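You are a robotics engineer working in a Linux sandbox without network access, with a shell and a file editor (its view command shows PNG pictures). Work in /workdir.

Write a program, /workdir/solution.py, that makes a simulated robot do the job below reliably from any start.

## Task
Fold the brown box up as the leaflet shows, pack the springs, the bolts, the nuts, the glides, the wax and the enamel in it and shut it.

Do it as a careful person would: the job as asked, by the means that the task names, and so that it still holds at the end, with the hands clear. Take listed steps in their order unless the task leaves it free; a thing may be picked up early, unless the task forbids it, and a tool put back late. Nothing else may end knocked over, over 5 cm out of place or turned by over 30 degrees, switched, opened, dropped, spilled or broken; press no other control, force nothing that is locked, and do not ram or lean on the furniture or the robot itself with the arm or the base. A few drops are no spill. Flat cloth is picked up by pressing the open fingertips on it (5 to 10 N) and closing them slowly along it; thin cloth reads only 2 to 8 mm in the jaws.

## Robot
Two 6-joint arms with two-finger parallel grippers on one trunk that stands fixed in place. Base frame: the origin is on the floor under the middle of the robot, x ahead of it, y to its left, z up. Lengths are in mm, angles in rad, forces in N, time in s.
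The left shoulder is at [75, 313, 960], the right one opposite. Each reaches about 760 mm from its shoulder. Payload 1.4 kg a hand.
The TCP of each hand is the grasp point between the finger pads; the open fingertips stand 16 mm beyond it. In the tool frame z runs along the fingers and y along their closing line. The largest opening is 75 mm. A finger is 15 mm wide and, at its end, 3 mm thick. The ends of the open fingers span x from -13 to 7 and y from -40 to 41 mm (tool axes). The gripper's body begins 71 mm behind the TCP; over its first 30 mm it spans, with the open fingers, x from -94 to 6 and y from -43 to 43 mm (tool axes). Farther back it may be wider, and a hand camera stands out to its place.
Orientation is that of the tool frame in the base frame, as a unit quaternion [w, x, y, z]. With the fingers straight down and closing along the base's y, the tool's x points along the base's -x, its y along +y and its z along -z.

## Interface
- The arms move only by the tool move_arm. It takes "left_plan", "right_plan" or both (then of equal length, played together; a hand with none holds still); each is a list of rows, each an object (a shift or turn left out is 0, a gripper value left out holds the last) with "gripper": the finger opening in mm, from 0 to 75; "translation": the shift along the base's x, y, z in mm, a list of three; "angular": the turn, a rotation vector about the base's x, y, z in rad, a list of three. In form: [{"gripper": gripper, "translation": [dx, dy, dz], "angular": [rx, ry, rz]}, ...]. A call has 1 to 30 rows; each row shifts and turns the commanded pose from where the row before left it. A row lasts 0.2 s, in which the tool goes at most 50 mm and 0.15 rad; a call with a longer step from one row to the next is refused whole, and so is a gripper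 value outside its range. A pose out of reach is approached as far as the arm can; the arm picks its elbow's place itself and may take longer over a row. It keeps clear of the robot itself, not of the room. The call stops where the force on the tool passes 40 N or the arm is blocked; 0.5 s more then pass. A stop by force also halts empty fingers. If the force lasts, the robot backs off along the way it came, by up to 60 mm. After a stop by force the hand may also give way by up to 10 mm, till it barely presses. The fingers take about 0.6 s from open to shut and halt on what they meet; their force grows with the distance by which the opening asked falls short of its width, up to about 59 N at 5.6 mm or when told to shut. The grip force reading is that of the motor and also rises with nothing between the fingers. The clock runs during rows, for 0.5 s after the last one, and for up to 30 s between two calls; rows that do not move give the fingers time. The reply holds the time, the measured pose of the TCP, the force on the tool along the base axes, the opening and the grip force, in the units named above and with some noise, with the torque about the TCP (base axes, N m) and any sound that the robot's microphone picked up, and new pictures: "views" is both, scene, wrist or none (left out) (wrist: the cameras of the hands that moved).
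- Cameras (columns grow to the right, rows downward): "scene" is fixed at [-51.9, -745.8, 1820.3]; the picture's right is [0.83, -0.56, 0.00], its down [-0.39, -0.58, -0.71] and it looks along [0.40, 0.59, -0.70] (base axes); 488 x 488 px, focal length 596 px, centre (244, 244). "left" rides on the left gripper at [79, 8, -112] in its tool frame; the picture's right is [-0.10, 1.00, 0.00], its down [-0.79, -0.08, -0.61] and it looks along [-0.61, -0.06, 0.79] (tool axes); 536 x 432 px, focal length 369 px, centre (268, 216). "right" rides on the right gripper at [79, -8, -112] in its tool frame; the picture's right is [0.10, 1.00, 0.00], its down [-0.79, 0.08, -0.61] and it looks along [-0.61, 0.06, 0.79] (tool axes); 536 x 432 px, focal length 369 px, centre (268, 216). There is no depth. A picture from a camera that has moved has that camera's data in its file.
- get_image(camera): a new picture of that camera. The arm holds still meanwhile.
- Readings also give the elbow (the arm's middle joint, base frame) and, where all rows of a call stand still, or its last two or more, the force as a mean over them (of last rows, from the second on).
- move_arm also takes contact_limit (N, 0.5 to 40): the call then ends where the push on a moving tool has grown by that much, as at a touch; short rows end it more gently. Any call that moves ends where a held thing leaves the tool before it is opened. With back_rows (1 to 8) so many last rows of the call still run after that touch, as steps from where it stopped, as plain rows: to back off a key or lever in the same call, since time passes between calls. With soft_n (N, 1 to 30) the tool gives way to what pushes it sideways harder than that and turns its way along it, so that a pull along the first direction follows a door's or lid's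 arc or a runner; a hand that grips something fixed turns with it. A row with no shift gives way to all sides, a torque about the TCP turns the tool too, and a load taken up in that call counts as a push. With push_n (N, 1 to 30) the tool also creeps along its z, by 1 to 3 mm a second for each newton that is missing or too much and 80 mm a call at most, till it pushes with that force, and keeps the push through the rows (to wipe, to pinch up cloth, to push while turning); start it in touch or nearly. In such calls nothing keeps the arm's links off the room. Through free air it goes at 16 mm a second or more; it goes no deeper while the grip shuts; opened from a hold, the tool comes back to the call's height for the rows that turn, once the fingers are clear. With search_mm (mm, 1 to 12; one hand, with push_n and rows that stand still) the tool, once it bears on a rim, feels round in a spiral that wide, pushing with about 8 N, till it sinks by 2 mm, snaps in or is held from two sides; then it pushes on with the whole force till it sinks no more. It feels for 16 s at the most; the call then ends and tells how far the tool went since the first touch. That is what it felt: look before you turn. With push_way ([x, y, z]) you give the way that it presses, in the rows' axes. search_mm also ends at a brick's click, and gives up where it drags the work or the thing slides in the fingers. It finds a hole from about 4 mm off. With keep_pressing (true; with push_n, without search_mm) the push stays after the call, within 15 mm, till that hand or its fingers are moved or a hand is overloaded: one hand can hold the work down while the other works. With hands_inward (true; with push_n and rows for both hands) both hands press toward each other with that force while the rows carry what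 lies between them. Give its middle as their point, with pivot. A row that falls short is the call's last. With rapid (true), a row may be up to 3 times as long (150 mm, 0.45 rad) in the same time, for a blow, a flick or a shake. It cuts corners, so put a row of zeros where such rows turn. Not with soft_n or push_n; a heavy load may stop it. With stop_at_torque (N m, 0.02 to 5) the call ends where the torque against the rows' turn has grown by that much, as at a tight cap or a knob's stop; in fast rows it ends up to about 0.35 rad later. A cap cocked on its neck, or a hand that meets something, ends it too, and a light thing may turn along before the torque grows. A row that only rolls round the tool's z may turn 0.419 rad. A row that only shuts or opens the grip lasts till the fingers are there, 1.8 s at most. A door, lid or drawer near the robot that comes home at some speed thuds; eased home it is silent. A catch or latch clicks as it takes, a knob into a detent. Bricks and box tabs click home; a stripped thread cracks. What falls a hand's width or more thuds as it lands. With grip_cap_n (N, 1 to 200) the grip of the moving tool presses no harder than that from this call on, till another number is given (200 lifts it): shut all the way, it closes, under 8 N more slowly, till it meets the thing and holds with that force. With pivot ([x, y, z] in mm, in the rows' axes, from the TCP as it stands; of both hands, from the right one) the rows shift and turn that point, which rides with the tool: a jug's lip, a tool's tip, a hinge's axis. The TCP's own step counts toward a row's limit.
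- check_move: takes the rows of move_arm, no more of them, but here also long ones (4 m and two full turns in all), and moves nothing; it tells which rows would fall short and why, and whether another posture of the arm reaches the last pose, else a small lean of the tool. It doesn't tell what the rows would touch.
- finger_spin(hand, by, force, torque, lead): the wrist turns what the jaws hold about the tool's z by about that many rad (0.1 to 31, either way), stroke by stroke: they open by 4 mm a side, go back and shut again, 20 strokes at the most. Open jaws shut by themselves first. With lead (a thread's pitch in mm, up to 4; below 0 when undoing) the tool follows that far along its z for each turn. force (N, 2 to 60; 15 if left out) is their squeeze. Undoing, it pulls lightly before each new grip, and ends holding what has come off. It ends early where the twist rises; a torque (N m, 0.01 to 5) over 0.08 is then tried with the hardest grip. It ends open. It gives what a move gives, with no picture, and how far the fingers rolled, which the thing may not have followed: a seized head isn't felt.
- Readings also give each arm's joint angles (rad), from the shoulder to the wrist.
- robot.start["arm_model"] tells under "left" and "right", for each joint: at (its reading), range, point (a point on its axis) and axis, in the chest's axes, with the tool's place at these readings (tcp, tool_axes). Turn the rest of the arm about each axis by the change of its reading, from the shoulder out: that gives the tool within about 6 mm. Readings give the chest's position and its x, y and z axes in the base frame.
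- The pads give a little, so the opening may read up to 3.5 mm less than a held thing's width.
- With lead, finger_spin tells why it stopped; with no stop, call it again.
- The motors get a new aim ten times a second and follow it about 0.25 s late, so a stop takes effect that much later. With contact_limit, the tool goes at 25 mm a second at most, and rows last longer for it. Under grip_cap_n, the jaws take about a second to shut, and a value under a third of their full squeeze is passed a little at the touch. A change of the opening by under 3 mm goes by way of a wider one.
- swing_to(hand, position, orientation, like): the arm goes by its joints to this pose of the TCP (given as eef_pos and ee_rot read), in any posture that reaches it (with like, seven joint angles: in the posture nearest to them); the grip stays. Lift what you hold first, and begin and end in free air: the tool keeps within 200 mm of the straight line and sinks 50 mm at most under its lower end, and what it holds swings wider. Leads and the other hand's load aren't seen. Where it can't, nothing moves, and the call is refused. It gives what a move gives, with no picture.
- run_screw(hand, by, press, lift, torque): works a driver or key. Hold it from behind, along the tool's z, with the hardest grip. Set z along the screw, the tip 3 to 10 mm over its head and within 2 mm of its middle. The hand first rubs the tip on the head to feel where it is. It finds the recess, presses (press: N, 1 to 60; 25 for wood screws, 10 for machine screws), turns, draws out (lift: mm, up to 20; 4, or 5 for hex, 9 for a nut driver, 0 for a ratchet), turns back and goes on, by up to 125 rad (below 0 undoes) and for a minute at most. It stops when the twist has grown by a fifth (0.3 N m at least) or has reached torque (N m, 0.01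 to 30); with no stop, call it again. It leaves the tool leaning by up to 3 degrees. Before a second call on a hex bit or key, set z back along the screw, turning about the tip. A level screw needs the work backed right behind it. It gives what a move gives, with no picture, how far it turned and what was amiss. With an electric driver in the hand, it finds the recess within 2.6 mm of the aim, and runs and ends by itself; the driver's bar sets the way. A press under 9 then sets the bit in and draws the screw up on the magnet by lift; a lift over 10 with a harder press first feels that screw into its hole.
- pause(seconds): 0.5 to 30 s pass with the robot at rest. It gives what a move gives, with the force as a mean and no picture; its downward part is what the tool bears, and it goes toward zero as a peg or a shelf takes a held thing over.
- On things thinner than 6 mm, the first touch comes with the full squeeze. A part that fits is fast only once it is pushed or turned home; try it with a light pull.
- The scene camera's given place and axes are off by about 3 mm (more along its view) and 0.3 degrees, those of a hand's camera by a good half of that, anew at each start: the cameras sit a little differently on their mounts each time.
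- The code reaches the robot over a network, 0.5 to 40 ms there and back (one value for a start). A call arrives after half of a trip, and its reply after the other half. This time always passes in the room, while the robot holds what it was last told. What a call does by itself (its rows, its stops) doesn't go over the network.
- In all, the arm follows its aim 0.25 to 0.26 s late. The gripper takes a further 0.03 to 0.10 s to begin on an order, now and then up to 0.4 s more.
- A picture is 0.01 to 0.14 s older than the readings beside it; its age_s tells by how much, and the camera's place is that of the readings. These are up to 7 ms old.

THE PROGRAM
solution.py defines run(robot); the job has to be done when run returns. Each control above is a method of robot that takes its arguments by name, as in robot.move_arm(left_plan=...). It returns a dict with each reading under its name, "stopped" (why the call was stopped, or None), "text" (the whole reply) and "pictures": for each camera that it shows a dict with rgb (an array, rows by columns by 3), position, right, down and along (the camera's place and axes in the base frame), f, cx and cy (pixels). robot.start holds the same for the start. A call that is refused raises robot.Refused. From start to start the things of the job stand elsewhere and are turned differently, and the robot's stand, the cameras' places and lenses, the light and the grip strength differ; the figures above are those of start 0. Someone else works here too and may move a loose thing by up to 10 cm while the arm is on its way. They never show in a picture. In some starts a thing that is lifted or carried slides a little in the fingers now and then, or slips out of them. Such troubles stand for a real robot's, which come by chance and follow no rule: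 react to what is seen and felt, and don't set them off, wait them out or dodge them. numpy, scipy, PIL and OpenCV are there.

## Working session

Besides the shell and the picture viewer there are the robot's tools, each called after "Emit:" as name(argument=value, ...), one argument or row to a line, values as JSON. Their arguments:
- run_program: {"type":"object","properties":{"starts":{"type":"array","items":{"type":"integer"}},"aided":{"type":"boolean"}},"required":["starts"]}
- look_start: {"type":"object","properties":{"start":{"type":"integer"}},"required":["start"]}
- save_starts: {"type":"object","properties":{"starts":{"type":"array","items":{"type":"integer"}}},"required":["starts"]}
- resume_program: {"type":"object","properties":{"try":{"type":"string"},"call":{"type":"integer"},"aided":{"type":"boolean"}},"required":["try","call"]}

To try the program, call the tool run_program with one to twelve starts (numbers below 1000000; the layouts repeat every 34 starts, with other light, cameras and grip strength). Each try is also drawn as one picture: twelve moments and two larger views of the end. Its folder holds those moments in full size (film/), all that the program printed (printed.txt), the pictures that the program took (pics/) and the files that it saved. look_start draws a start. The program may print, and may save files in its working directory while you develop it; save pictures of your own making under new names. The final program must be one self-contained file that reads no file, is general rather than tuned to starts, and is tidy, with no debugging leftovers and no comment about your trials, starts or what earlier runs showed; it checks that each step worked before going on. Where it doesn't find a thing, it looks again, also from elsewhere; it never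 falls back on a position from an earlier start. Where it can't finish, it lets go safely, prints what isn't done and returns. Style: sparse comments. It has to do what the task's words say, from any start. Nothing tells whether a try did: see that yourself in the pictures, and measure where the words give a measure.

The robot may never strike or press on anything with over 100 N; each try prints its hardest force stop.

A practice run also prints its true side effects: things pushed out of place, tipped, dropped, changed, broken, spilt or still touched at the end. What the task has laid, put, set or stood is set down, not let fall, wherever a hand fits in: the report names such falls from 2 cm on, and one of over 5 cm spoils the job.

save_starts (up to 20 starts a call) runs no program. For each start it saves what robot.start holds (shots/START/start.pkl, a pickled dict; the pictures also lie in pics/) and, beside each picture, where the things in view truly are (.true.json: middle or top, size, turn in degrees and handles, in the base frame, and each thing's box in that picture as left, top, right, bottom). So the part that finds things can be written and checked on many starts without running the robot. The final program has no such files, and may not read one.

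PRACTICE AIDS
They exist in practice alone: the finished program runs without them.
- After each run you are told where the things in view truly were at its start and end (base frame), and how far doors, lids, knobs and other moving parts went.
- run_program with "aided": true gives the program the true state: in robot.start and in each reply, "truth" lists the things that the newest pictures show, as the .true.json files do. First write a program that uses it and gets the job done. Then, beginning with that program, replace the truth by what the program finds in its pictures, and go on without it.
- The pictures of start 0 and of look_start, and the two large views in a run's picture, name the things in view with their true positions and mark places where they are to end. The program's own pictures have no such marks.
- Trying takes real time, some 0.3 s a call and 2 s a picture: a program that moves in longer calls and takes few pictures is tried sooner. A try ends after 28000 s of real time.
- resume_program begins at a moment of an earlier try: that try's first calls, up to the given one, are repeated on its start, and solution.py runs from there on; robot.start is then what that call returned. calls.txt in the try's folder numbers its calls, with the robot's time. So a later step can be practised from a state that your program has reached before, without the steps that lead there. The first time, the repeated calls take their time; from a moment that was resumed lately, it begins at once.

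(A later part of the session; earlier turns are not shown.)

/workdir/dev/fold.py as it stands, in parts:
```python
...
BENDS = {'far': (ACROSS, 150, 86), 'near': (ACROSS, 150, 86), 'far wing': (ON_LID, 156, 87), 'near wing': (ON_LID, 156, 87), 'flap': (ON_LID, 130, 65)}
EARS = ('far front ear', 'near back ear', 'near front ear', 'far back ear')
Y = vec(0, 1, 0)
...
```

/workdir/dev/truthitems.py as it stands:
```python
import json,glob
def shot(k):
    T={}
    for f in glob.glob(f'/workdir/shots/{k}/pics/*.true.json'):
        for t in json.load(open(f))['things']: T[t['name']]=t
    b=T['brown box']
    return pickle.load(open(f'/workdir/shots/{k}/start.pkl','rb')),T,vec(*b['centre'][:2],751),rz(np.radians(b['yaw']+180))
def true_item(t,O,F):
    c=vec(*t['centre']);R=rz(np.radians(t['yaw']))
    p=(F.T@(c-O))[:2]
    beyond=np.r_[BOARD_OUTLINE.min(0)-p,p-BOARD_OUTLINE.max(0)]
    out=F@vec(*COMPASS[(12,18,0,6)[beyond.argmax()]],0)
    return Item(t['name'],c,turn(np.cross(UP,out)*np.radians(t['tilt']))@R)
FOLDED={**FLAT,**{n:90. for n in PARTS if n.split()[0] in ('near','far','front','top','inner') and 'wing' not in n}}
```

```bash
ls /workdir/runs | tail -3; cat /workdir/runs/057*/out.txt | sed -E "s/ +/ /g; s/\[ /[/g; s/'//g; s/ front ear/F/g; s/ back ear/B/g" | cut -c1-200
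```

```text
056_start7
056_start9
057_start12
resumed [0.2 0.5 0.4 0.4 -0.9 0. 0.1]
 seek [-43.3 9.8 0. ] -0.35803849316023795
275 look 239 0.82 moved [-45. 10.] err [-0.3 0.4] 0.1 tilt 0 {} OFF {front: 14/2.1, top: -1/5.5} NEW {front: 2.1, top: 5.5}
== front 275 894 cpu 7 07:19:35
 plan roll left room 14.9 z [0. -9.9 -56.1] x [-1. 0. 0.] [25. 203.8 24.7] hold [0. -45. 3.] [21. 16.6 -50.3] [-0.9 0.2 -0.3]
283 look 197 0.75 moved [-45. 11.] err [0.9 -0.1] 0.1 tilt 0 {} OFF {top: -1/5.5} NEW {}
287 0.50 extra [0. 0. 0.] lift 0.0 l at [21.2 187.1 42.3] err [-3.8 -11.8 1.2] [-2.1 0. 0.5] push [-0.4 1.3 3.3]
288 1.00 extra [0.6 1.8 0. ] lift 0.0 l at [26.9 184.3 60.1] err [1.9 -7. 3.8] [-0.9 -1.2 0.1] push [-0.4 0.2 -0.1]
289 1.50 extra [0.3 2.8 0. ] lift 0.0 l at [23. 168.6 79.3] err [-2. -3.8 -1. ] [0.2 -0.6 0.1] push [-0.3 2.4 4.7]
290 2.00 extra [0.6 3.4 0. ] lift 0.0 l at [24.9 146.6 96.9] err [-0.1 -1. -1. ] [0.8 -0.8 0.3] push [-0.3 2.5 4.1]
291 2.50 extra [0.6 3.5 0. ] lift 0.0 l at [28. 118.4 92.3] err [3. 0.4 -0.4] [1. -1.6 0. ] push [-0.7 1.8 2.4]
292 3.00 extra [0.1 3.5 0. ] lift 0.0 l at [28.8 90.6 94.5] err [3.8 0.4 -0.7] [1. -1.9 0. ] push [-1.2 1.9 2.4]
293 3.50 extra [-0.4 3.4 0. ] lift 0.0 l at [23.1 85.2 91.6] err [-1.9 1. -2.4] [1. -0.4 0.2] push [-0.9 1.9 2.4]
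294 4.00 extra [-0.1 3.3 0. ] lift 0.0 l at [22.7 78.4 88.4] err [-2.3 0.1 -3.4] [0.9 -0.4 0.2] push [-0.7 2.2 2.9]
295 4.50 extra [0.2 3.2 0. ] lift 0.0 l at [22.9 72.9 83.1] err [-2.1 0.8 -5.1] [1.5 -0.8 0.1] push [-0.7 2.8 3.5]
296 5.00 extra [0.5 3.1 0. ] lift 0.0 l at [25.1 68.6 77.5] err [0.1 2. -6.2] [1.9 -1.2 0.2] push [-0.7 2.5 3.1]
297 5.50 extra [0.5 2.8 0. ] lift 0.0 l at [23.5 63.5 69.2] err [-1.5 1.9 -8.4] [2.2 -1.1 0.1] push [-0.7 4. 4.4]
298 6.00 extra [0.7 2.5 0. ] lift 0.0 l at [26. 61.4 63.2] err [1. 3.6 -7.6] [2.3 -1.5 0.1] push [-0.7 2.5 2. ]
299 6.25 extra [0.6 2. 0. ] lift 0.0 l at [26.2 58.4 60.9] err [1.2 1.6 -6.8] [2.1 -1.4 0.2] push [-0.6 3. 2.8]
300 6.50 extra [0.4 1.7 0. ] lift 0.0 l at [27.2 57.6 58.1] err [2.2 1.5 -6.3] [1.9 -1.7 0.1] push [-1. 2.5 2. ]
301 6.75 extra [0.1 1.5 0. ] lift 0.0 l at [25.8 57.2 55.1] err [0.8 1.5 -5.9] [1.8 -1.6 0.1] push [-1.1 2.2 1.9]
302 7.00 extra [-0. 1.3 0. ] lift 0.0 l at [25.1 55.8 51. ] err [0.1 0.3 -6.7] [1.7 -1.2 0. ] push [-1.2 3. 3. ]
303 peek front {near: 83.0, far: 81.0, front: 2.2, top: 5.5, inner: -1.4, nearF: 90.5, farF: 84.9}
304 narrow l at [20.1 81.3 45.3] err [-4.9 1.8 -13.2] [2.6 -0.7 0.1] push [-1.7 4. 3.8]
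305 peek front {near: 83.0, far: 81.0, front: 2.2, top: 5.5, inner: -1.4, nearF: 90.5, farF: 84.9}
307 flat l at [18.3 99.2 16.9] err [-6.7 19.7 -36.6] [9.3 -1.8 -1.5] push [-1.2 3.4 3.1]
308 peek front {near: 83.0, far: 81.0, front: 1.3, top: 5.5, inner: -1.3, nearF: 90.5, farF: 84.9}
309 wide l at [23.2 45.7 66.1] err [-1.8 -9.9 3.4] [-1.6 -0.6 0.3] push [-0.8 3.3 3.2]
310 peek front {near: 83.0, far: 81.0, front: 1.9, top: 5.5, inner: -1.3, nearF: 90.5, farF: 84.9}
311 7.25 extra [0. 0. 0.] lift 0.0 l at [22.7 52.6 49.4] err [-2.3 -2.8 -4.4] [0.7 -0.6 -0.1] push [-0.5 2.2 2.6]
312 7.50 extra [0.3 0.4 0. ] lift 0.0 l at [24.6 54.8 44.6] err [-0.4 -0.9 -5.4] [1.1 -1.1 0. ] push [-0.6 2.1 2.9]
313 7.75 extra [0.4 0.6 0. ] lift 0.0 l at [25.8 55.7 42.3] err [0.8 -0.6 -4.4] [1. -1.1 0.1] push [-0.5 1.5 1.9]
314 8.00 extra [0.3 0.6 0. ] lift 0.0 l at [25.3 57.1 40.3] err [0.3 -0.1 -3.3] [1. -0.8 -0.3] push [-0.1 0.8 0.8]
315 8.25 extra [0.2 0.7 0. ] lift 0.0 l at [25.9 56.8 37. ] err [0.9 -1.6 -3.9] [0.8 -1.1 0. ] push [-0.5 1.2 1.9]
316 8.50 extra [0.1 0.9 0. ] lift 0.0 l at [22.9 59.5 33.6] err [-2.1 -0.2 -4.5] [1.1 -0.8 -0.3] push [-0.4 1.1 2.6]
317 8.75 extra [0.4 0.9 0. ] lift 0.0 l at [27.8 59.2 34.1] err [2.8 -1.9 -1.6] [0.4 -1.4 -0. ] push [-0.4 0.5 -0.5]
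318 9.00 extra [-0. 1.2 0. ] lift 0.0 l at [24.1 62. 31.3] err [-0.9 -0.9 -2. ] [0.7 -0.6 -0.3] push [-0.3 0.5 0.2]
319 9.25 extra [0.1 1.4 0. ] lift 0.0 l at [25.1 63.1 30.4] err [0.1 -1.2 -1.3] [0.8 -0.9 -0. ] push [-0.3 0.3 -0.3]
320 9.50 extra [0.1 1.5 0. ] lift 0.0 l at [25.3 64.4 29.7] err [0.3 -1.3 -0.5] [0.7 -0.8 -0.3] push [-0.2 0.3 -1. ]
321 9.75 extra [0.1 1.7 0. ] lift 0.0 l at [24.1 66.6 28.9] err [-0.9 -0.7 0.1] [0.6 -0.5 -0.3] push [-0.3 0.5 -1.3]
322 10.00 extra [0.2 1.8 0. ] lift 0.0 l at [23.3 68.8 27. ] err [-1.7 -0.1 -0.4] [0.6 -0.6 -0.5] push [-0.5 0.7 -0.4]
323 peek front {near: 83.0, far: 81.0, front: 1.9, top: 5.6, inner: -1.3, nearF: 90.4, farF: 84.9}
325 shut 0.2 l at [22. 96.9 57.3] err [-3. -0.9 2.3] [0.3 0.1 -0.1] push [-0.1 0.5 -2.5]
front: the wall is not between the jaws
333 look 267 0.87 moved [-43. 12.] err [-0.3 0.8] -0.5 tilt 0 {top: 0/5.6 s0, inner: -1/-1.3 s0, front: 4/2.0 s12} OFF {} NEW {}
 plan front left room 14.5 place 25 z [0. 6. -56.7] x [-1. 0. 0.] hold [30. -43.7 3. ] [8.6 25.3 -50.3] [0.6 -0.7 -0.3]
339 look 214 0.78 moved [-43. 12.] err [0.5 1.3] -0.4 tilt 0 {} OFF {top: 0/5.6} NEW {}
343 down l at [23.4 209.1 7.1] err [-1.6 -2.4 -2.4] [0.2 -0.5 -0.7] push [-0.5 -0.1 -0.6]
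344 push l at [21.5 202.8 7.4] err [-3.5 -2.7 -2.1] [0.6 -0.2 -0.7] push [-0.7 -7.2 -0.6]
345 14 l at [20.4 197.2 31.6] err [-4.6 -4.8 1.7] [-0.1 -0.2 -0.8] push [-0.8 -4.6 -3.4]
346 25 l at [22.1 187.8 50.1] err [-2.9 -6.9 0.7] [-0.4 -0.3 -0.6] push [-0.7 -3.2 -4.4]
347 36 l at [21.8 174.9 66.2] err [-3.2 -9.1 -0.8] [-1.3 -0.4 -0.6] push [-1.2 -1.4 -4.4]
350 look 152 0.63 moved [-42. 12.] err [0.2 0.7] -0.3 tilt 0 {front: 22/8.1 s-2} OFF {top: -7/11.9} NEW {top: 11.9}
 plan roll left room 14.6 z [0. -9.9 -56.1] x [-1. 0. 0.] [25. 201.2 33.3] hold [0. -45. 3.] [21.2 16.4 -50.3] [-0.9 0.2 -0.3]
357 look 207 0.75 moved [-42. 13.] err [0.1 0.3] -0.1 tilt 0 {} OFF {front: 20/8.1, top: -10/11.9} NEW {}
361 0.50 extra [0. 0. 0.] lift 0.0 l at [19. 195.7 48.2] err [-6. 0.4 -1.2] [1. -0. -0.1] push [-0.3 -2.5 3. ]
362 1.00 extra [0.9 -0.1 0. ] lift 0.0 l at [18.1 186.9 63.4] err [-6.9 0.2 -0.7] [1. 0.4 -0.1] push [0.8 -2.9 2.9]
363 1.50 extra [1.9 -0.1 0. ] lift 0.0 l at [18.2 167.6 83. ] err [-6.8 -1.7 -0.5] [0.9 0.5 0.1] push [1.9 -1.4 4.2]
364 2.00 extra [3. 0.2 0. ] lift 0.0 l at [28.4 144. 98.3] err [3.4 -3.6 0.3] [0.6 -2.1 0.7] push [0.5 0.3 4.6]
365 2.50 extra [2.4 0.7 0. ] lift 0.0 l at [35.3 114.9 92.8] err [10.3 -3. 0. ] [-0.2 -3.6 0.3] push [-0.8 0.5 2.4]
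366 3.00 extra [0.9 1.1 0. ] lift 0.0 l at [32.1 86.8 94.9] err [7.1 -3.3 -0.3] [0.3 -3. 0.5] push [-2. 1.6 3.5]
367 3.50 extra [-0.2 1.6 0. ] lift 0.0 l at [23.1 81. 91.5] err [-1.9 -3.3 -2.4] [-0.2 -0.8 0.6] push [-1.7 2.6 3.5]
368 4.00 extra [0.1 2.1 0. ] lift 0.0 l at [21.2 74.4 90.2] err [-3.8 -3.8 -1.6] [-0.5 -0.4 0.5] push [-1.1 2.8 2.3]
369 4.50 extra [0.7 2.7 0. ] lift 0.0 l at [21.9 68.3 89.8] err [-3.1 -3.7 1.5] [-0.6 -0.5 0.5] push [-0.6 2.2 -0. ]
370 5.00 extra [1.2 3.3 0. ] lift 0.0 l at [21.3 62.5 84.8] err [-3.7 -4. 1.1] [-1.1 -0.8 0.5] push [-0.5 3.2 -0.7]
371 5.50 extra [1.7 3.9 0. ] lift 0.0 l at [20.4 59.3 78.1] err [-4.6 -2.2 0.4] [-0.7 -0.3 0.7] push [0.3 3.5 -1.6]
372 6.00 extra [2.4 4.2 0. ] lift 0.0 l at [19.9 56.2 69.1] err [-5.1 -1.6 -1.7] [-0.4 -0.2 0.9] push [0.6 5. -1.1]
373 6.25 extra [3.2 4.4 0. ] lift 0.0 l at [22.6 56.2 68.5] err [-2.4 -0.6 0.8] [-0. -0.4 0.7] push [1.9 3.4 -2.6]
374 6.50 extra [3.5 4.5 0. ] lift 0.0 l at [22.5 55.7 63.7] err [-2.5 -0.4 -0.7] [0.2 -0.6 0.6] push [2. 4.1 -1.9]
375 6.75 extra [3.9 4.6 0. ] lift 0.0 l at [23.6 55.6 61.6] err [-1.4 -0.1 0.5] [-0. -0.6 0.7] push [2.6 3.2 -3.2]
376 7.00 extra [4.1 4.6 0. ] lift 0.0 l at [23.4 55.6 58.1] err [-1.6 0.1 0.4] [0.3 -0.7 0.7] push [2.8 3.3 -3.1]
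377 peek front {near: 82.9, far: 81.0, front: 91.3, top: 53.7, inner: 36.6, nearF: 90.4, farF: 98.9}
378 narrow l at [21.5 80.1 49.6] err [-3.5 0.6 -8.9] [1.6 -1.2 0.6] push [-2.6 3.1 1.1]
379 peek front {near: 82.9, far: 81.0, front: 87.1, top: 49.4, inner: 74.4, nearF: 90.4, farF: 89.2}
381 flat l at [22.8 77.8 47.3] err [-2.2 -1.7 -6.2] [0. -1.7 0.1] push [-2.3 3.2 -11.1]
382 peek front {near: 82.9, far: 81.0, front: 89.6, top: 55.1, inner: 83.8, nearF: 90.4, farF: 91.8}
 STOP stopped in row 4 (left hand): the held thing left the tool; the comman []
387 wide l at [27. 54.6 63.8] err [2. -0.9 1.1] [0.2 -0.4 -0.4] push [0.3 -2. 0.5]
388 peek front {near: 82.9, far: 81.0, front: 87.5, top: 33.1, inner: 60.9, nearF: 90.4, farF: 89.4}
389 7.25 extra [0. 0. 0.] lift 0.0 l at [25.1 53.4 52.7] err [0.1 -2. -1. ] [-0. -0.2 -0.1] push [0. -0.2 -1.8]
390 7.50 extra [-0. 0.3 0. ] lift 0.0 l at [26. 53.6 50.3] err [1. -2. 0.3] [-0.3 -0.2 -0.1] push [0.1 -0.5 -3.2]
391 7.75 extra [-0.2 0.6 0. ] lift 0.0 l at [26.2 56. 45.8] err [1.2 -0.3 -1. ] [0.5 -0.3 0.1] push [-0.1 -0.2 -2.4]
392 8.00 extra [-0.3 0.7 0. ] lift 0.0 l at [24.8 56.3 42.7] err [-0.2 -1. -0.9] [0. -0.1 0. ] push [-0.3 0.3 -2.5]
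393 8.25 extra [-0.3 0.8 0. ] lift 0.0 l at [25.1 57.6 40.8] err [0.1 -0.7 -0. ] [-0. -0.1 0.1] push [-0.3 -0. -3.2]
394 8.50 extra [-0.3 0.9 0. ] lift 0.0 l at [24.9 57.7 39.2] err [-0.1 -2. 1. ] [-0.3 -0.1 0. ] push [-0.3 0.2 -3.7]
395 8.75 extra [-0.3 1.2 0. ] lift 0.0 l at [25.1 58.6 38.1] err [0.1 -2.5 2.4] [-0.4 -0. 0.1] push [-0.3 0.3 -4.8]
396 9.00 extra [-0.3 1.6 0. ] lift 0.0 l at [25.3 60.8 35.7] err [0.3 -2.1 2.5] [-0.6 0.1 0.2] push [-0.3 0.8 -5.3]
 STOP stopped in row 3 (left hand): the held thing left the tool; the comman []
400 9.25 extra [-0.4 1.9 0. ] lift 0.0 l at [25.8 63.1 32.6] err [0.8 -1.2 1. ] [-0.2 -0.1 -0.1] push [-0.4 1. -3.4]
401 9.50 extra [-0.5 2.1 0. ] lift 0.0 l at [25.6 66.8 30.5] err [0.6 1. 0.3] [0.1 0.1 0.1] push [-0.5 0.8 -2.5]
 STOP stopped in row 3 (left hand): the held thing left the tool; the comman []
405 9.75 extra [-0.6 1.9 0. ] lift 0.0 l at [22.9 67.5 28.1] err [-2.1 0.2 -0.7] [0.1 0.7 -0.2] push [0. 0.9 -0.7]
406 10.00 extra [-0.3 1.9 0. ] lift 0.0 l at [22.9 68.4 27.6] err [-2.1 -0.6 0.1] [-0.2 0.6 -0. ] push [0.3 1.1 -1. ]
407 peek front {near: 86.1, far: 81.0, front: 88.9, top: 47.1, inner: 102.5, nearF: 90.4, farF: 89.7}
 STOP stopped in row 3 (left hand): the held thing left the tool; the comman []
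412 shut 13.8 l at [23.1 100. 59.4] err [-1.9 2.2 4.4] [0.1 0.5 0. ] push [0.1 0.4 -3.1]
413 rolled 8.4 l at [22.8 98.8 55.4] err [-2.2 1. 0.4] [0. 0.4 0. ] push [0.2 -0.1 -0.2]
415 down l at [21.5 98.1 52.2] err [-3.5 0.3 5.2] [-0.3 0.5 -0.2] push [0. 0. -5.1]
416 peek front {near: 87.9, far: 81.0, front: 90.5, top: 60.2, inner: 119.2, nearF: 90.4, farF: 90.0}
418 shut 14.6 l at [24.2 99.9 54.6] err [-0.8 2.1 -0.4] [0. 0.1 0.1] push [-0.1 -0.4 1.3]
419 rolled 8.5 l at [26.2 99. 53.5] err [1.2 1.2 -1.5] [0.3 -0.2 0. ] push [-0.1 -0.2 1.4]
421 down l at [24.7 99.1 50.8] err [-0.3 1.3 3.8] [-0.1 -0. -0.2] push [-0.4 -0.2 -3.9]
422 peek front {near: 87.9, far: 81.0, front: 90.5, top: 60.0, inner: 119.5, nearF: 90.4, farF: 90.0}
424 shut 14.6 l at [24.4 100.7 53. ] err [-0.6 2.9 -2. ] [0.2 0.1 0.1] push [-0.2 -0.9 3. ]
425 rolled 8.8 l at [25. 99.9 51.1] err [-0. 2.1 -3.9] [0.2 -0.4 0.1] push [-0.5 -0. 4.2]
427 down l at [25.7 98.9 50.5] err [0.7 1.1 3.5] [-0.1 -0.2 -0.2] push [-0.4 -0.2 -3.7]
428 peek front {near: 87.9, far: 81.0, front: 90.5, top: 59.6, inner: 119.8, nearF: 90.4, farF: 90.0}
431 look 204 0.86 moved [-40. 15.] err [1.3 0.9] -0.3 tilt 0 {top: 54/33.8 s0, inner: 51/71.9 s0, front: 51/52.5 s12} OFF {} NEW {}
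 plan roll left room 14.9 z [0. -9.9 -56.1] x [-1. 0. 0.] [25. 94.5 63.8] hold [0. -45. 3.] [21.1 16.4 -50.3] [-0.9 0.2 -0.3]
438 look 183 0.74 moved [-39. 16.] err [1.5 0.5] -0.3 tilt 0 {} OFF {top: 53/33.7, inner: 53/71.8, nearF: 94/88.4} NEW {}
441 6.25 extra [0. 0. 0.] lift 0.0 l at [24.4 60.3 62.5] err [-0.6 3.5 -5.1] [1.7 0.1 -0.4] push [0.6 -2. -0.8]
442 6.50 extra [0.1 -0.5 0. ] lift 0.0 l at [25.2 61.3 60.1] err [0.2 5.2 -4.2] [2. 0. -0.5] push [0.7 -3.6 -1.6]
443 6.75 extra [0.1 -1.3 0. ] lift 0.0 l at [24.1 62.2 57.9] err [-0.9 6.5 -3.2] [1.8 -0. -0.6] push [0.6 -5.5 -3.6]
444 7.00 extra [0.2 -2.3 0. ] lift 0.0 l at [24.2 62. 56.4] err [-0.8 6.4 -1.3] [2.3 0. -0.5] push [0.9 -7. -4.3]
445 peek front {near: 83.6, far: 81.0, front: 67.5, top: 11.6, inner: 98.5, nearF: 88.1, farF: 85.7}
446 narrow l at [23.7 88.7 50.8] err [-1.3 9.2 -7.7] [3.1 -0. -0.2] push [0.5 -4.6 -3.7]
447 peek front {near: 84.9, far: 81.0, front: 50.2, top: 9.0, inner: 105.8, nearF: 83.1, farF: 83.1}
449 flat l at [21.9 85.9 42.3] err [-3.1 6.4 -11.2] [2.1 0.2 -0.4] push [-0.2 -1.9 -24.7]
450 peek front {near: 84.9, far: 81.0, front: 48.9, top: 12.6, inner: 109.5, nearF: 94.8, farF: 92.9}
 STOP stopped in row 22 (right hand): the force on the tool passed its limit []
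front: a hand was stopped
461 look 236 0.83 moved [-37. 17.] err [0.6 -0.2] -0.7 tilt 0 {top: 47/18.3 s0, inner: 46/71.8 s0, front: 50/52.3 s22} OFF {} NEW {}
 plan roll left room 14.9 z [0. -9.9 -56.1] x [-1. 0. 0.] [25. 101. 70.5] hold [0. -45. 3.] [21. 16.5 -50.3] [-0.9 0.2 -0.3]
468 look 183 0.79 moved [-37. 17.] err [1.1 0.8] -0.6 tilt 0 {} OFF {top: 44/18.3, inner: 47/71.8} NEW {}
470 6.25 extra [0. 0. 0.] lift 0.0 l at [23.2 60.2 63.4] err [-1.8 3.3 -4.3] [1.3 0.3 -0.3] push [0.3 -2. -1.3]
 STOP stopped in row 4 (left hand): the held thing left the tool; the comman []
474 6.50 extra [0.3 -0.5 0. ] lift 0.0 l at [23.8 64.8 57.4] err [-1.2 8.7 -7. ] [2.9 0.1 -0.3] push [0.6 -4.2 -1.3]
475 6.75 extra [0.5 -1.8 0. ] lift 0.0 l at [24.1 64.5 56.4] err [-0.9 8.8 -4.6] [3.1 0.1 -0.5] push [1.1 -6.3 -2.4]
476 7.00 extra [0.6 -3.1 0. ] lift 0.0 l at [23.3 63.9 55.6] err [-1.7 8.4 -2.1] [2.7 0.1 -0.5] push [1.1 -8.2 -4.4]
477 peek front {near: 83.1, far: 81.1, front: 63.6, top: -3.7, inner: 85.0, nearF: 90.5, farF: 86.4}
478 narrow l at [24. 94.8 43.8] err [-1. 15.3 -14.7] [5.3 -0.1 -0.2] push [0.4 -5.3 -1.4]
479 peek front {near: 83.1, far: 81.1, front: 39.6, top: 7.6, inner: 86.1, nearF: 90.5, farF: 86.4}
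481 flat l at [23.3 103.7 22.1] err [-1.7 24.2 -31.4] [9.3 -0.8 -0.8] push [-0.2 -2.4 -16.9]
482 peek front {near: 83.1, far: 81.1, front: 18.7, top: 19.1, inner: 100.0, nearF: 90.5, farF: 86.3}
483 wide l at [24.8 63.9 58.1] err [-0.2 8.3 -4.6] [2.9 -0.3 -1.3] push [0.9 -4.6 1.6]
484 peek front {near: 83.1, far: 81.1, front: 65.5, top: -5.6, inner: 84.4, nearF: 90.5, farF: 86.3}
485 7.25 extra [0. 0. 0.] lift 0.0 l at [25. 66. 51.4] err [-0. 10.6 -2.4] [3. -0.3 -1.2] push [0.7 -5.8 -4.9]
486 7.50 extra [0. -1.6 0. ] lift 0.0 l at [23.3 64.6 48. ] err [-1.7 8.9 -2. ] [2.2 -0.1 -1.2] push [0.2 -6. -4.9]
487 7.75 extra [0.3 -2.9 0. ] lift 0.0 l at [24.2 60.1 47.9] err [-0.8 3.8 1.1] [1.1 -0.1 -1.1] push [0.6 -6. -5.1]
488 8.00 extra [0.4 -3.5 0. ] lift 0.0 l at [24.4 58. 46.3] err [-0.6 0.8 2.7] [0.5 -0. -1.2] push [0.9 -5.8 -5.8]
489 8.25 extra [0.5 -3.6 0. ] lift 0.0 l at [23.7 58.2 44.4] err [-1.3 -0.1 3.6] [-0.3 0.1 -1. ] push [0.9 -5.6 -7.1]
490 8.50 extra [0.7 -3.6 0. ] lift 0.0 l at [27.2 57.1 44.1] err [2.2 -2.5 5.9] [-0.3 -0.2 -1.1] push [1.3 -5.6 -7.2]
491 8.75 extra [0.4 -3.2 0. ] lift 0.0 l at [24.9 57.8 40.3] err [-0.1 -3.4 4.7] [-0.7 -0. -1. ] push [0.7 -4.6 -7. ]
492 9.00 extra [0.4 -2.7 0. ] lift 0.0 l at [24.2 60.2 37.4] err [-0.8 -2.8 4.2] [-0.5 0.1 -0.9] push [0.6 -3.9 -6.4]
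493 9.25 extra [0.5 -2.3 0. ] lift 0.0 l at [24.4 61. 35.8] err [-0.6 -3.3 4.1] [-1. 0.1 -0.8] push [0.7 -3.1 -6.4]
494 9.50 extra [0.6 -1.8 0. ] lift 0.0 l at [24.3 64.2 33.4] err [-0.7 -1.6 3.2] [-0.6 0.2 -0.9] push [0.7 -2.7 -5.2]
495 9.75 extra [0.7 -1.6 0. ] lift 0.0 l at [24.2 64.3 32.1] err [-0.8 -3. 3.3] [-1.1 0.3 -0.9] push [0.9 -2. -4.9]
496 10.00 extra [0.8 -1.1 0. ] lift 0.0 l at [28.3 64.6 32.4] err [3.3 -4.4 5. ] [-1.1 -0. -0.7] push [1.2 -1.5 -5.4]
497 peek front {near: 83.0, far: 81.1, front: 78.5, top: 14.1, inner: 87.1, nearF: 90.5, farF: 87.2}
499 shut 52.0 l at [29.1 95.6 65.7] err [4.1 -2.2 10.7] [-0.7 -0.5 -0.6] push [-0.4 2. -9.3]
500 rolled 52.0 l at [26.7 103. 61.2] err [1.7 5.2 6.2] [1.2 -0.2 -0.7] push [-0.2 -1.7 -6.7]
 STOP stopped in row 6 (left hand): the held thing left the tool; the comman []
505 down l at [23. 108.3 47.9] err [-2. 10.5 0.9] [2.3 0.2 -0.6] push [-0.3 -2.7 -0.5]
506 peek front {near: 82.6, far: 81.1, front: 64.7, top: 8.5, inner: 60.5, nearF: 90.5, farF: 83.8}
 STOP stopped in row 7 (left hand): the held thing left the tool; the comman []
511 shut 13.7 l at [23.9 107.3 64.8] err [-1.1 9.5 9.8] [2.6 -0.2 -0.5] push [-1.1 -1. -7. ]
512 rolled 8.8 l at [24.7 106.9 64.6] err [-0.3 9.1 9.6] [2.5 -0.2 -0.6] push [-0.4 -2.7 -9.8]
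514 down l at [23.6 107.6 62.5] err [-1.4 9.8 15.5] [2.1 0.1 -0.5] push [-0.7 -2.5 -15.6]
515 peek front {near: 82.6, far: 81.1, front: 76.3, top: 6.5, inner: 22.9, nearF: 88.1, farF: 87.3}
517 shut 15.1 l at [26.4 107.7 64.8] err [1.4 9.9 9.8] [3. -0.3 -0.7] push [-0.9 -1.5 -7.3]
518 rolled 9.5 l at [24.6 108.3 63.5] err [-0.4 10.5 8.5] [2.9 -0.1 -0.6] push [-0.6 -3.1 -8.5]
520 down l at [22.1 109. 60.9] err [-2.9 11.2 13.9] [2.3 0. -0.4] push [-0.7 -2.6 -13.9]
521 peek front {near: 82.6, far: 81.1, front: 74.5, top: 11.0, inner: 20.8, nearF: 88.1, farF: 87.3}
524 look 180 0.77 moved [-36. 17.] err [1.9 0.6] -0.6 tilt 0 {top: 50/12.2 s0, inner: 18/55.3 s0, front: 56/57.2 s15} OFF {nearF: 93/88.1, farF: 92/85.4, farB: 81/86.6} NEW {}
 plan roll left room 12.1 z [0. -9.9 -56.1] x [-1. 0. 0.] [0. 106.5 81.7] hold [0. -45. 3.] [10.3 33.6 -44.9] [-0.7 -0.4 -0.5]
531 look 142 0.61 moved [-36. 17.] err [0.8 3.1] -0.4 tilt 0 {} OFF {top: 51/12.6, inner: 22/54.2, nearF: 94/88.1, farF: 90/85.4, farB: 79/86.6} NEW {front: 42.5}
534 6.25 extra [0. 0. 0.] lift 0.0 l at [-4.9 61.8 59.9] err [-4.9 5. -7.7] [2. 0.5 -0. ] push [0.1 -1. 0.9]
535 6.50 extra [0.7 -0.8 0. ] lift 0.0 l at [-3.3 62. 56.2] err [-3.3 5.9 -8.2] [2.9 0. -0.1] push [0.8 -1.8 1.9]
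536 6.75 extra [1.2 -1.6 0. ] lift 0.0 l at [-4.4 64.4 53.3] err [-4.4 8.7 -7.7] [3.1 -0. -0.9] push [1.4 -4.4 -0. ]
537 7.00 extra [1.9 -2.9 0. ] lift 0.0 l at [-3.7 63.1 53. ] err [-3.7 7.6 -4.7] [2.6 -0.3 -0.9] push [2.2 -6.4 -1.9]
538 peek front {near: 82.1, far: 79.1, front: 64.6, top: 7.3, inner: 64.7, nearF: 88.0, farF: 85.4}
539 narrow l at [-4.1 91.5 44.1] err [-4.1 12. -14.4] [4.3 -0.4 -0.5] push [-0.2 -3. -0.1]
540 peek front {near: 82.1, far: 79.1, front: 44.1, top: 3.6, inner: 76.7, nearF: 88.0, farF: 85.4}
542 flat l at [-1.7 103.2 21.1] err [-1.7 23.7 -32.4] [9.4 -1.2 -0.4] push [-0.5 -1.2 -15.3]
543 peek front {near: 82.1, far: 79.1, front: 20.1, top: 21.0, inner: 88.7, nearF: 88.0, farF: 85.3}
544 wide l at [0.1 65.4 56.6] err [0.1 9.8 -6.1] [3. -0.9 -0.6] push [-0.3 -4.6 1.6]
545 peek front {near: 82.1, far: 79.1, front: 65.5, top: -2.3, inner: 78.6, nearF: 88.0, farF: 86.2}
546 7.25 extra [0. 0. 0.] lift 0.0 l at [0.1 66.1 50.4] err [0.1 10.7 -3.4] [3.2 -0.8 -0.6] push [-0.3 -5.3 -4.1]
547 7.50 extra [-0. -1.6 0. ] lift 0.0 l at [-0.9 63.5 49. ] err [-0.9 7.8 -1. ] [1.9 -0.7 -0.7] push [-0.4 -5.9 -5.5]
548 7.75 extra [0.1 -2.8 0. ] lift 0.0 l at [-0.3 61.2 47.5] err [-0.3 4.9 0.8] [1.1 -0.6 -0.9] push [-0.1 -6.2 -5.9]
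549 8.00 extra [0.1 -3.5 0. ] lift 0.0 l at [-1. 58.7 45. ] err [-1. 1.5 1.4] [0.5 -0.5 -0.9] push [-0.1 -5.4 -5. ]
550 8.25 extra [0.3 -3.7 0. ] lift 0.0 l at [-1.1 59. 43. ] err [-1.1 0.7 2.1] [0.2 -0.4 -0.9] push [-0. -5.5 -5.2]
551 8.50 extra [0.5 -3.8 0. ] lift 0.0 l at [-0.8 57.9 41.7] err [-0.8 -1.7 3.5] [-0.7 -0.3 -0.9] push [0.2 -5.2 -6.5]
552 8.75 extra [0.6 -3.6 0. ] lift 0.0 l at [-1.3 57.6 39.6] err [-1.3 -3.6 4. ] [-1.2 -0.4 -0.9] push [0.4 -4.4 -6.6]
553 9.00 extra [0.8 -3.1 0. ] lift 0.0 l at [-1.7 60.7 36.7] err [-1.7 -2.3 3.4] [-1. -0.3 -0.9] push [0.5 -3.9 -6.3]
554 9.25 extra [1. -2.7 0. ] lift 0.0 l at [-1.3 61.3 35.1] err [-1.3 -3. 3.4] [-1. -0.2 -0.9] push [0.8 -3.4 -5.8]
555 9.50 extra [1.2 -2.3 0. ] lift 0.0 l at [-1.6 63.9 33. ] err [-1.6 -1.9 2.9] [-0.8 -0.1 -0.9] push [0.9 -2.9 -4.9]
556 9.75 extra [1.5 -2. 0. ] lift 0.0 l at [-0.4 64.7 31.9] err [-0.4 -2.7 3.1] [-0.8 -0.2 -0.9] push [1.2 -2.5 -4.9]
557 10.00 extra [1.5 -1.6 0. ] lift 0.0 l at [-0.4 66.6 30.3] err [-0.4 -2.3 2.9] [-0.9 0. -1. ] push [1.4 -1.9 -4.3]
558 peek front {near: 82.1, far: 79.1, front: 80.0, top: 14.0, inner: 83.1, nearF: 88.0, farF: 87.3}
560 shut 48.6 l at [2.1 96.6 63.9] err [2.1 -1.2 8.9] [-0.4 -0.9 -0.7] push [-1.1 2. -9.3]
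561 rolled 48.5 l at [1.4 104.1 60.1] err [1.4 6.3 5.1] [1.3 -0.7 -0.9] push [-0.8 -1.8 -6. ]
563 down l at [-4.4 106.1 50.9] err [-4.4 8.3 3.9] [1.4 0.2 -1. ] push [-0.6 -1.8 -3.7]
564 peek front {near: 82.1, far: 79.1, front: 57.4, top: 24.6, inner: 84.7, nearF: 88.0, farF: 84.4}
566 shut 47.5 l at [-1.6 100.9 56.6] err [-1.6 3.1 1.6] [-0.1 0.4 -0.8] push [-0.1 -0.3 -0.4]
567 rolled 47.4 l at [-1.6 103.5 55.3] err [-1.6 5.7 0.3] [0.9 0.2 -0.9] push [-0.2 -1.2 -0.2]
569 down l at [-4.4 105.6 50.7] err [-4.4 7.8 3.7] [1. 0.4 -1. ] push [-0.4 -1.4 -3.7]
570 peek front {near: 82.1, far: 79.1, front: 58.3, top: 24.3, inner: 84.5, nearF: 88.0, farF: 84.5}
572 shut 47.5 l at [-2.5 101.2 56.4] err [-2.5 3.4 1.4] [-0.1 0.4 -0.7] push [-0.3 -0.2 0.1]
573 rolled 47.5 l at [-1.3 103. 55.6] err [-1.3 5.2 0.6] [0.9 0.1 -0.7] push [-0.2 -1.2 -0.6]
575 down l at [-3.8 105.2 51.3] err [-3.8 7.4 4.3] [1. 0.4 -0.9] push [-0.3 -1.5 -4.5]
576 peek front {near: 82.1, far: 79.1, front: 58.3, top: 24.4, inner: 84.5, nearF: 88.0, farF: 85.0}
 STOP stopped in row 6 (left hand): the held thing left the tool; the comman []
582 look 163 0.80 moved [-33. 19.] err [0.7 1. ] -0.1 tilt 0 {top: 50/12.5 s0, inner: 18/54.2 s0, front: 40/42.6 s14} OFF {nearF: 93/88.0, farF: 91/85.8, farB: 77/86.5} NEW {}
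 plan roll left room 14.8 z [0. -9.9 -56.1] x [-1. 0. 0.] [25. 128.7 75.9] hold [0. -45. 3.] [20.9 16.7 -50.3] [-0.9 0.2 -0.3]
591 look 178 0.72 moved [-32. 19.] err [1. 1.] -0.3 tilt 0 {} OFF {top: 48/12.5, inner: 21/54.2, nearF: 94/88.0, farB: 81/86.4} NEW {}
593 6.25 extra [0. 0. 0.] lift 0.0 l at [22.9 60.6 60.2] err [-2.1 3.8 -7.5] [2.3 0.2 -0.4] push [0.3 -0.7 1.7]
594 6.50 extra [0.3 -0.6 0. ] lift 0.0 l at [25.2 62.9 58. ] err [0.2 6.8 -6.4] [2.8 0.1 -0.6] push [1.1 -3.6 -0.5]
 STOP stopped in row 3 (left hand): the held thing left the tool; the comman []
599 6.75 extra [0.3 -1.6 0. ] lift 0.0 l at [23.7 66.4 46.6] err [-1.3 10.8 -14.5] [4.5 -0.1 -0.1] push [0.2 -3. 4. ]
600 7.00 extra [0.5 -3.2 0. ] lift 0.0 l at [23.5 65. 46. ] err [-1.5 9.5 -11.7] [3.7 -0.2 -0.3] push [0.5 -5. 2.1]
601 peek front {near: 82.0, far: 80.6, front: 63.9, top: 5.3, inner: 52.4, nearF: 88.0, farF: 85.8}
602 narrow l at [16.6 100.9 36.3] err [-8.4 21.4 -22.2] [7.2 0.3 -1.1] push [0.7 -5.4 1.7]
603 peek front {near: 82.0, far: 80.6, front: 49.3, top: 2.9, inner: 32.2, nearF: 88.0, farF: 85.8}
605 flat l at [18. 116.3 12.6] err [-7. 36.7 -41. ] [12.8 -1.1 -2.4] push [0.5 -4.5 -14.7]
606 peek front {near: 82.0, far: 80.6, front: 24.5, top: 9.0, inner: 49.7, nearF: 87.9, farF: 85.8}
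607 wide l at [20.3 68. 55.2] err [-4.7 12.5 -7.5] [3.8 0.5 -0.5] push [0.8 -5.1 2.1]
608 peek front {near: 82.0, far: 80.6, front: 65.7, top: 5.2, inner: 39.9, nearF: 87.9, farF: 85.8}
609 7.25 extra [0. 0. 0.] lift 0.0 l at [21.8 71.8 41.7] err [-3.2 16.4 -12. ] [5.1 0.2 -0.7] push [0.6 -4.5 0.8]
610 7.50 extra [0.5 -2.5 0. ] lift 0.0 l at [22.9 65.9 41. ] err [-2.1 10.2 -9. ] [3.4 0.7 -0.2] push [1.2 -5. 0.7]
611 7.75 extra [0.8 -4. 0. ] lift 0.0 l at [22.1 62.7 38.1] err [-2.9 6.4 -8.7] [2.7 0.8 -0. ] push [1.3 -4.7 2.7]
612 8.00 extra [1.2 -4.9 0. ] lift 0.0 l at [20.7 61. 35.7] err [-4.3 3.8 -7.9] [1.7 0.7 0.2] push [1.5 -4.7 3. ]
613 8.25 extra [1.9 -5.5 0. ] lift 0.0 l at [22.6 61.3 32.8] err [-2.4 3. -8. ] [1.6 0.3 0.3] push [1.8 -5.3 3.9]
614 8.50 extra [2.2 -6. 0. ] lift 0.0 l at [23.4 59.9 31.2] err [-1.6 0.3 -7. ] [1.2 0.2 0.3] push [2.2 -5.6 4.2]
615 8.75 extra [2.5 -6. 0. ] lift 0.0 l at [28.7 59. 28.1] err [3.7 -2.2 -7.5] [0.5 -0.7 0.5] push [2. -5.4 4.7]
616 9.00 extra [1.9 -5.7 0. ] lift 0.0 l at [28.3 61.5 25.4] err [3.3 -1.5 -7.9] [0.2 -0.6 0.5] push [1.3 -5.3 4.6]
617 9.25 extra [1.4 -5.5 0. ] lift 0.0 l at [28.7 61.3 24. ] err [3.7 -3. -7.6] [0. -0.9 0.4] push [0.7 -5.2 5.1]
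618 9.50 extra [0.9 -5. 0. ] lift 0.0 l at [29.9 65.1 22.8] err [4.9 -0.7 -7.4] [0.5 -0.9 0.4] push [0.3 -5.9 5. ]
619 9.75 extra [0.1 -4.9 0. ] lift 0.0 l at [29.2 66.5 21. ] err [4.2 -0.8 -7.7] [0.4 -0.8 0.3] push [-0.4 -5.9 5.7]
620 10.00 extra [-0.5 -4.8 0. ] lift 0.0 l at [28.9 68.4 19.7] err [3.9 -0.6 -7.8] [0.6 -1. 0.1] push [-0.9 -6.4 6. ]
621 peek front {near: 82.0, far: 80.6, front: 90.6, top: 7.3, inner: 40.2, nearF: 91.2, farF: 91.0}
623 shut 22.4 l at [26.5 116.6 57.8] err [1.5 18.8 2.8] [5.7 -0.4 -0.2] push [-1.2 -6.1 0.2]
624 rolled 22.0 l at [23.8 116.9 53.5] err [-1.2 19.1 -1.5] [5.8 -0.4 -0.3] push [-1.1 -6.3 2.2]
626 down l at [24.2 116.9 51.1] err [-0.8 19.1 4.1] [5. -0.1 -0.7] push [-0.8 -5.5 -3.5]
627 peek front {near: 82.0, far: 80.6, front: 62.4, top: 15.1, inner: 46.9, nearF: 90.5, farF: 82.5}
629 shut 23.3 l at [24.6 117.1 56.9] err [-0.4 19.3 1.9] [5.8 -0.2 -0.2] push [-1.1 -6.4 1.2]
630 rolled 22.3 l at [22.8 118.7 52. ] err [-2.2 20.9 -3. ] [5.9 0.1 -0.4] push [-0.7 -6.6 4. ]
632 down l at [22.7 117.9 50.2] err [-2.3 20.1 3.2] [5.4 0. -0.4] push [-0.8 -5.9 -2.3]
633 peek front {near: 82.0, far: 80.6, front: 61.3, top: 15.9, inner: 47.4, nearF: 90.5, farF: 81.5}
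635 shut 25.9 l at [22.7 118. 53.9] err [-2.3 20.2 -1.1] [5.9 0.3 -0.2] push [-0.9 -7.3 4.2]
636 rolled 21.6 l at [22.3 118.5 53.1] err [-2.7 20.7 -1.9] [5.9 0.2 -0.3] push [-0.7 -6.5 3. ]
638 down l at [21.9 118.3 51.2] err [-3.1 20.5 4.2] [5.3 0.1 -0.4] push [-0.7 -5.9 -3.2]
639 peek front {near: 82.0, far: 80.6, front: 62.1, top: 16.3, inner: 44.9, nearF: 90.5, farF: 81.5}
642 look 170 0.79 moved [-31. 21.] err [1.8 -0.1] -0.0 tilt 0 {top: 50/11.8 s0, inner: 15/48.7 s0, front: 50/52.9 s12} OFF {nearF: 95/90.5, farF: 87/81.4, farB: 82/86.3} NEW {farF: 81.4}
 STOP stopped in row 7 (right hand): the force on the tool passed its limit []
!! front the front wall does not lock
652 peek end {near: 81.8, far: 77.4, front: 39.1, top: 5.1, inner: 39.6, back: 0.0, lid: -0.1, flap: 0.0, near wing: 0.0, far wing: 0.0, nearF: 90.2, nearB: 86.9, farF: 81.4, farB: 86.2}
== end 652 1701 cpu 85 07:44:09
```

```bash
cd /workdir/dev; grep -n "flatten_top\|def lock_front\|def fold_front\|def fold_ears" fold.py; cat d6.py; for k in 0 3 4 7 9 12 13 15 16 17; do echo -n "$k: "; awk '/^== /{on=($2=="front")} on' ../runs/056_start$k/out.txt | grep -E ' 10.00 | shut | rolled |^front:' | head -3 | sed -E 's/extra.*lift/lift/; s/ err.*//; s/ +/ /g' | tr '\n' '|'; echo; done
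```

```text
332:        self.flatten_top(s, way(7), way(11), 27 if first else 16, held)
338:    def flatten_top(self, s, wide, narrow, force, held):
351:    def lock_front(self, s, x, upright, held):
597:    def fold_ears(self):
615:    def fold_front(self):
exec(open('mock.py').read());exec(open('truthitems.py').read())
import io,contextlib,traceback
from collections import defaultdict
class Seen: support=defaultdict(lambda:5);share=.8;points=500
def one(k):
    S,T,O,F=shot(k);r=Mock(S);job=Folder(r);job.board=job.rig.o,job.rig.F=O,F;job.rig.wall=O[1]+525
    job.loose={n:true_item(T[n],O,F) for n in ITEMS if n in T}
    shapes=[]
    def look(self,s,*guesses,loaded=False):
        loose=guesses[0] if guesses else {}
        for n in loose:
            if n in EARS and self.angle[n]==0 and len(loose)>1: self.angle[n]=-8
        if 'near' in loose and self.angle['near']>80 and self.angle['far front ear']<50: self.angle['near']=84
        elif 'near' in loose and self.angle['near']>80: self.angle['near']=88
        shapes.append((r.n,self.shape()))
        return Seen
    def carry(self,name,room,done):
        print('!! carry',name,room[0]); self.loose[name]=Item(name,np.mean(room,0)*(1,1,0)+(0,0,12),np.eye(3)).out_of(self.rig.o,self.rig.F)
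    def fill():
        job.draw_near(20)
        for n,(x,y,deg) in SLOTS.items():
            it=Item(n,vec(x,y,0),swivel(UP,deg));job.packed[n]=Item(n,vec(x,y,3+it.half[2]),it.R)
        job.loose.clear()
    Folder.carry=carry
    Folder.look=look;Folder.look_at=lambda *a:None;Folder.seek_box=lambda s:None;Folder.locate=lambda s,n:None;Folder.inspect=lambda s,n:print('!! inspect',n);Folder.contents_show=lambda s:False;Folder.locked=lambda s:s.angle['front']>7
    rep=r.reply
    def reply():
        o=rep()
        for s in SIGN:
            o[s+'_grip_width']=max(o[s+'_grip_width'],1.2)
            q=job.rig.aim[s];p,R=fk(s,q)
            if s in job.rig.goal: o.update({s+'_eef_pos':p.tolist(),s+'_ee_rot':np.roll(Rot.from_matrix(R).as_quat(),1).tolist(),s+'_joint angles':np.insert(q,2,0).tolist()})
        return o
    r.reply=reply
    t=time.time()
    with contextlib.redirect_stdout(io.StringIO()) as f:
        for s in SIGN: job.park(s)
        for label,step,*args in [('sides', job.fold_sides), ('ears', job.fold_ears), ('front', job.fold_front),('x',fill),('wings', job.fold_lid_flaps), ('lid', job.close),('w',job.withdraw)]:
            print('==',label,r.n)
            try: step(*args)
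            except Trouble as e: print('!!',e)
            except Exception: print('!!',traceback.format_exc()[-400:].replace('\n',' | '))
    worst={}
    for n,s,p,R,g in r.trail:
        q=ik(s,p,R)[0];p,R=true_pose(s,q,np.zeros(18));hand=(hand_cloud(g)@R.T+p-O);b=arm_balls(s,q,g)
        for key,v in dict(wall=O[1]+525-leftmost(b),leaf=(200+.3*hand[:,2]-hand[:,0])[abs(hand[:,1])<260].min(initial=99),stand=(np.hypot(np.maximum(b[:,0]-162,0),np.maximum(b[:,2]-893,0))-b[:,3])[b[:,2]>815].min()).items():
            worst[key]=min(worst.get(key,(99,)),(round(v),n))
    L=f.getvalue().splitlines();open(f'/tmp/d6_{k}.txt','w').write(f.getvalue())
    rooms=[f"{l.split(' room ')[0][7:].replace('left','L').replace('right','R')} {l.split(' room ')[1].split()[0]}" for l in L if l.startswith('  plan') and ' room ' in l and float(l.split(' room ')[1].split()[0])<6]
    return f'{k} calls {r.n} t {r.t:.0f} cpu {time.time()-t:.0f} {worst} {rooms}\n'+''.join(l[:300]+'\n' for l in L if any(a in l for a in ('!!','REACH','MOCK',': ','plan slide','plan lift')) and 'peek' not in l)[:1200]
from multiprocessing import Pool
print(''.join(Pool(2).map(one,list(map(int,sys.argv[1:])),1)))
0: front: the card does not give|front: the card does not give|front: the card does not give|
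3: 358 10.00 lift 0.0 l at [-1.4 66.5 31.6]|364 shut 14.6 l at [ -5.9 100.8 56. ]|365 rolled 8.5 l at [-5.2 99.4 54.7]|
4: 308 10.00 lift 3.5 l at [24.8 66.7 33. ]|310 shut 14.1 l at [23.2 98.7 57.5]|311 rolled 8.5 l at [24.1 96.2 54.7]|
7: 293 10.00 lift 0.0 l at [-0.7 69.2 26.5]|295 shut 15.0 l at [ 0.3 97.8 54.9]|296 rolled 8.6 l at [ 1. 96.1 52.9]|
9: 447 10.00 lift 8.2 l at [-0.2 69.4 39.7]|452 shut 14.4 l at [-1.1 98.9 53.5]|453 rolled 8.6 l at [ 0.1 97.5 52.4]|
12: 307 10.00 lift 8.4 l at [22.3 70.7 41.3]|309 shut 14.1 l at [20.4 97.7 59.2]|310 rolled 8.9 l at [20.4 97.3 56.4]|
13: 397 10.00 lift 21.0 l at [-1.7 68.3 53.5]|front: a hand was stopped|445 10.00 lift 0.0 l at [ 1.4 66.1 25.5]|
15: 311 10.00 lift 11.0 l at [-2.8 69.6 42.6]|313 shut 14.6 l at [-5.1 96. 57. ]|314 rolled 8.8 l at [-7.2 95.9 53.6]|
16: 432 10.00 lift 0.0 l at [-4.3 74.9 21.6]|434 shut 15.1 l at [ -8.7 102.4 49.6]|435 rolled 8.7 l at [ -8.1 100.2 47.3]|
17: 372 10.00 lift 30.1 l at [ 1.3 66.7 63.6]|front: a hand was stopped|407 10.00 lift 0.0 l at [ 1. 64.9 28.9]|
```

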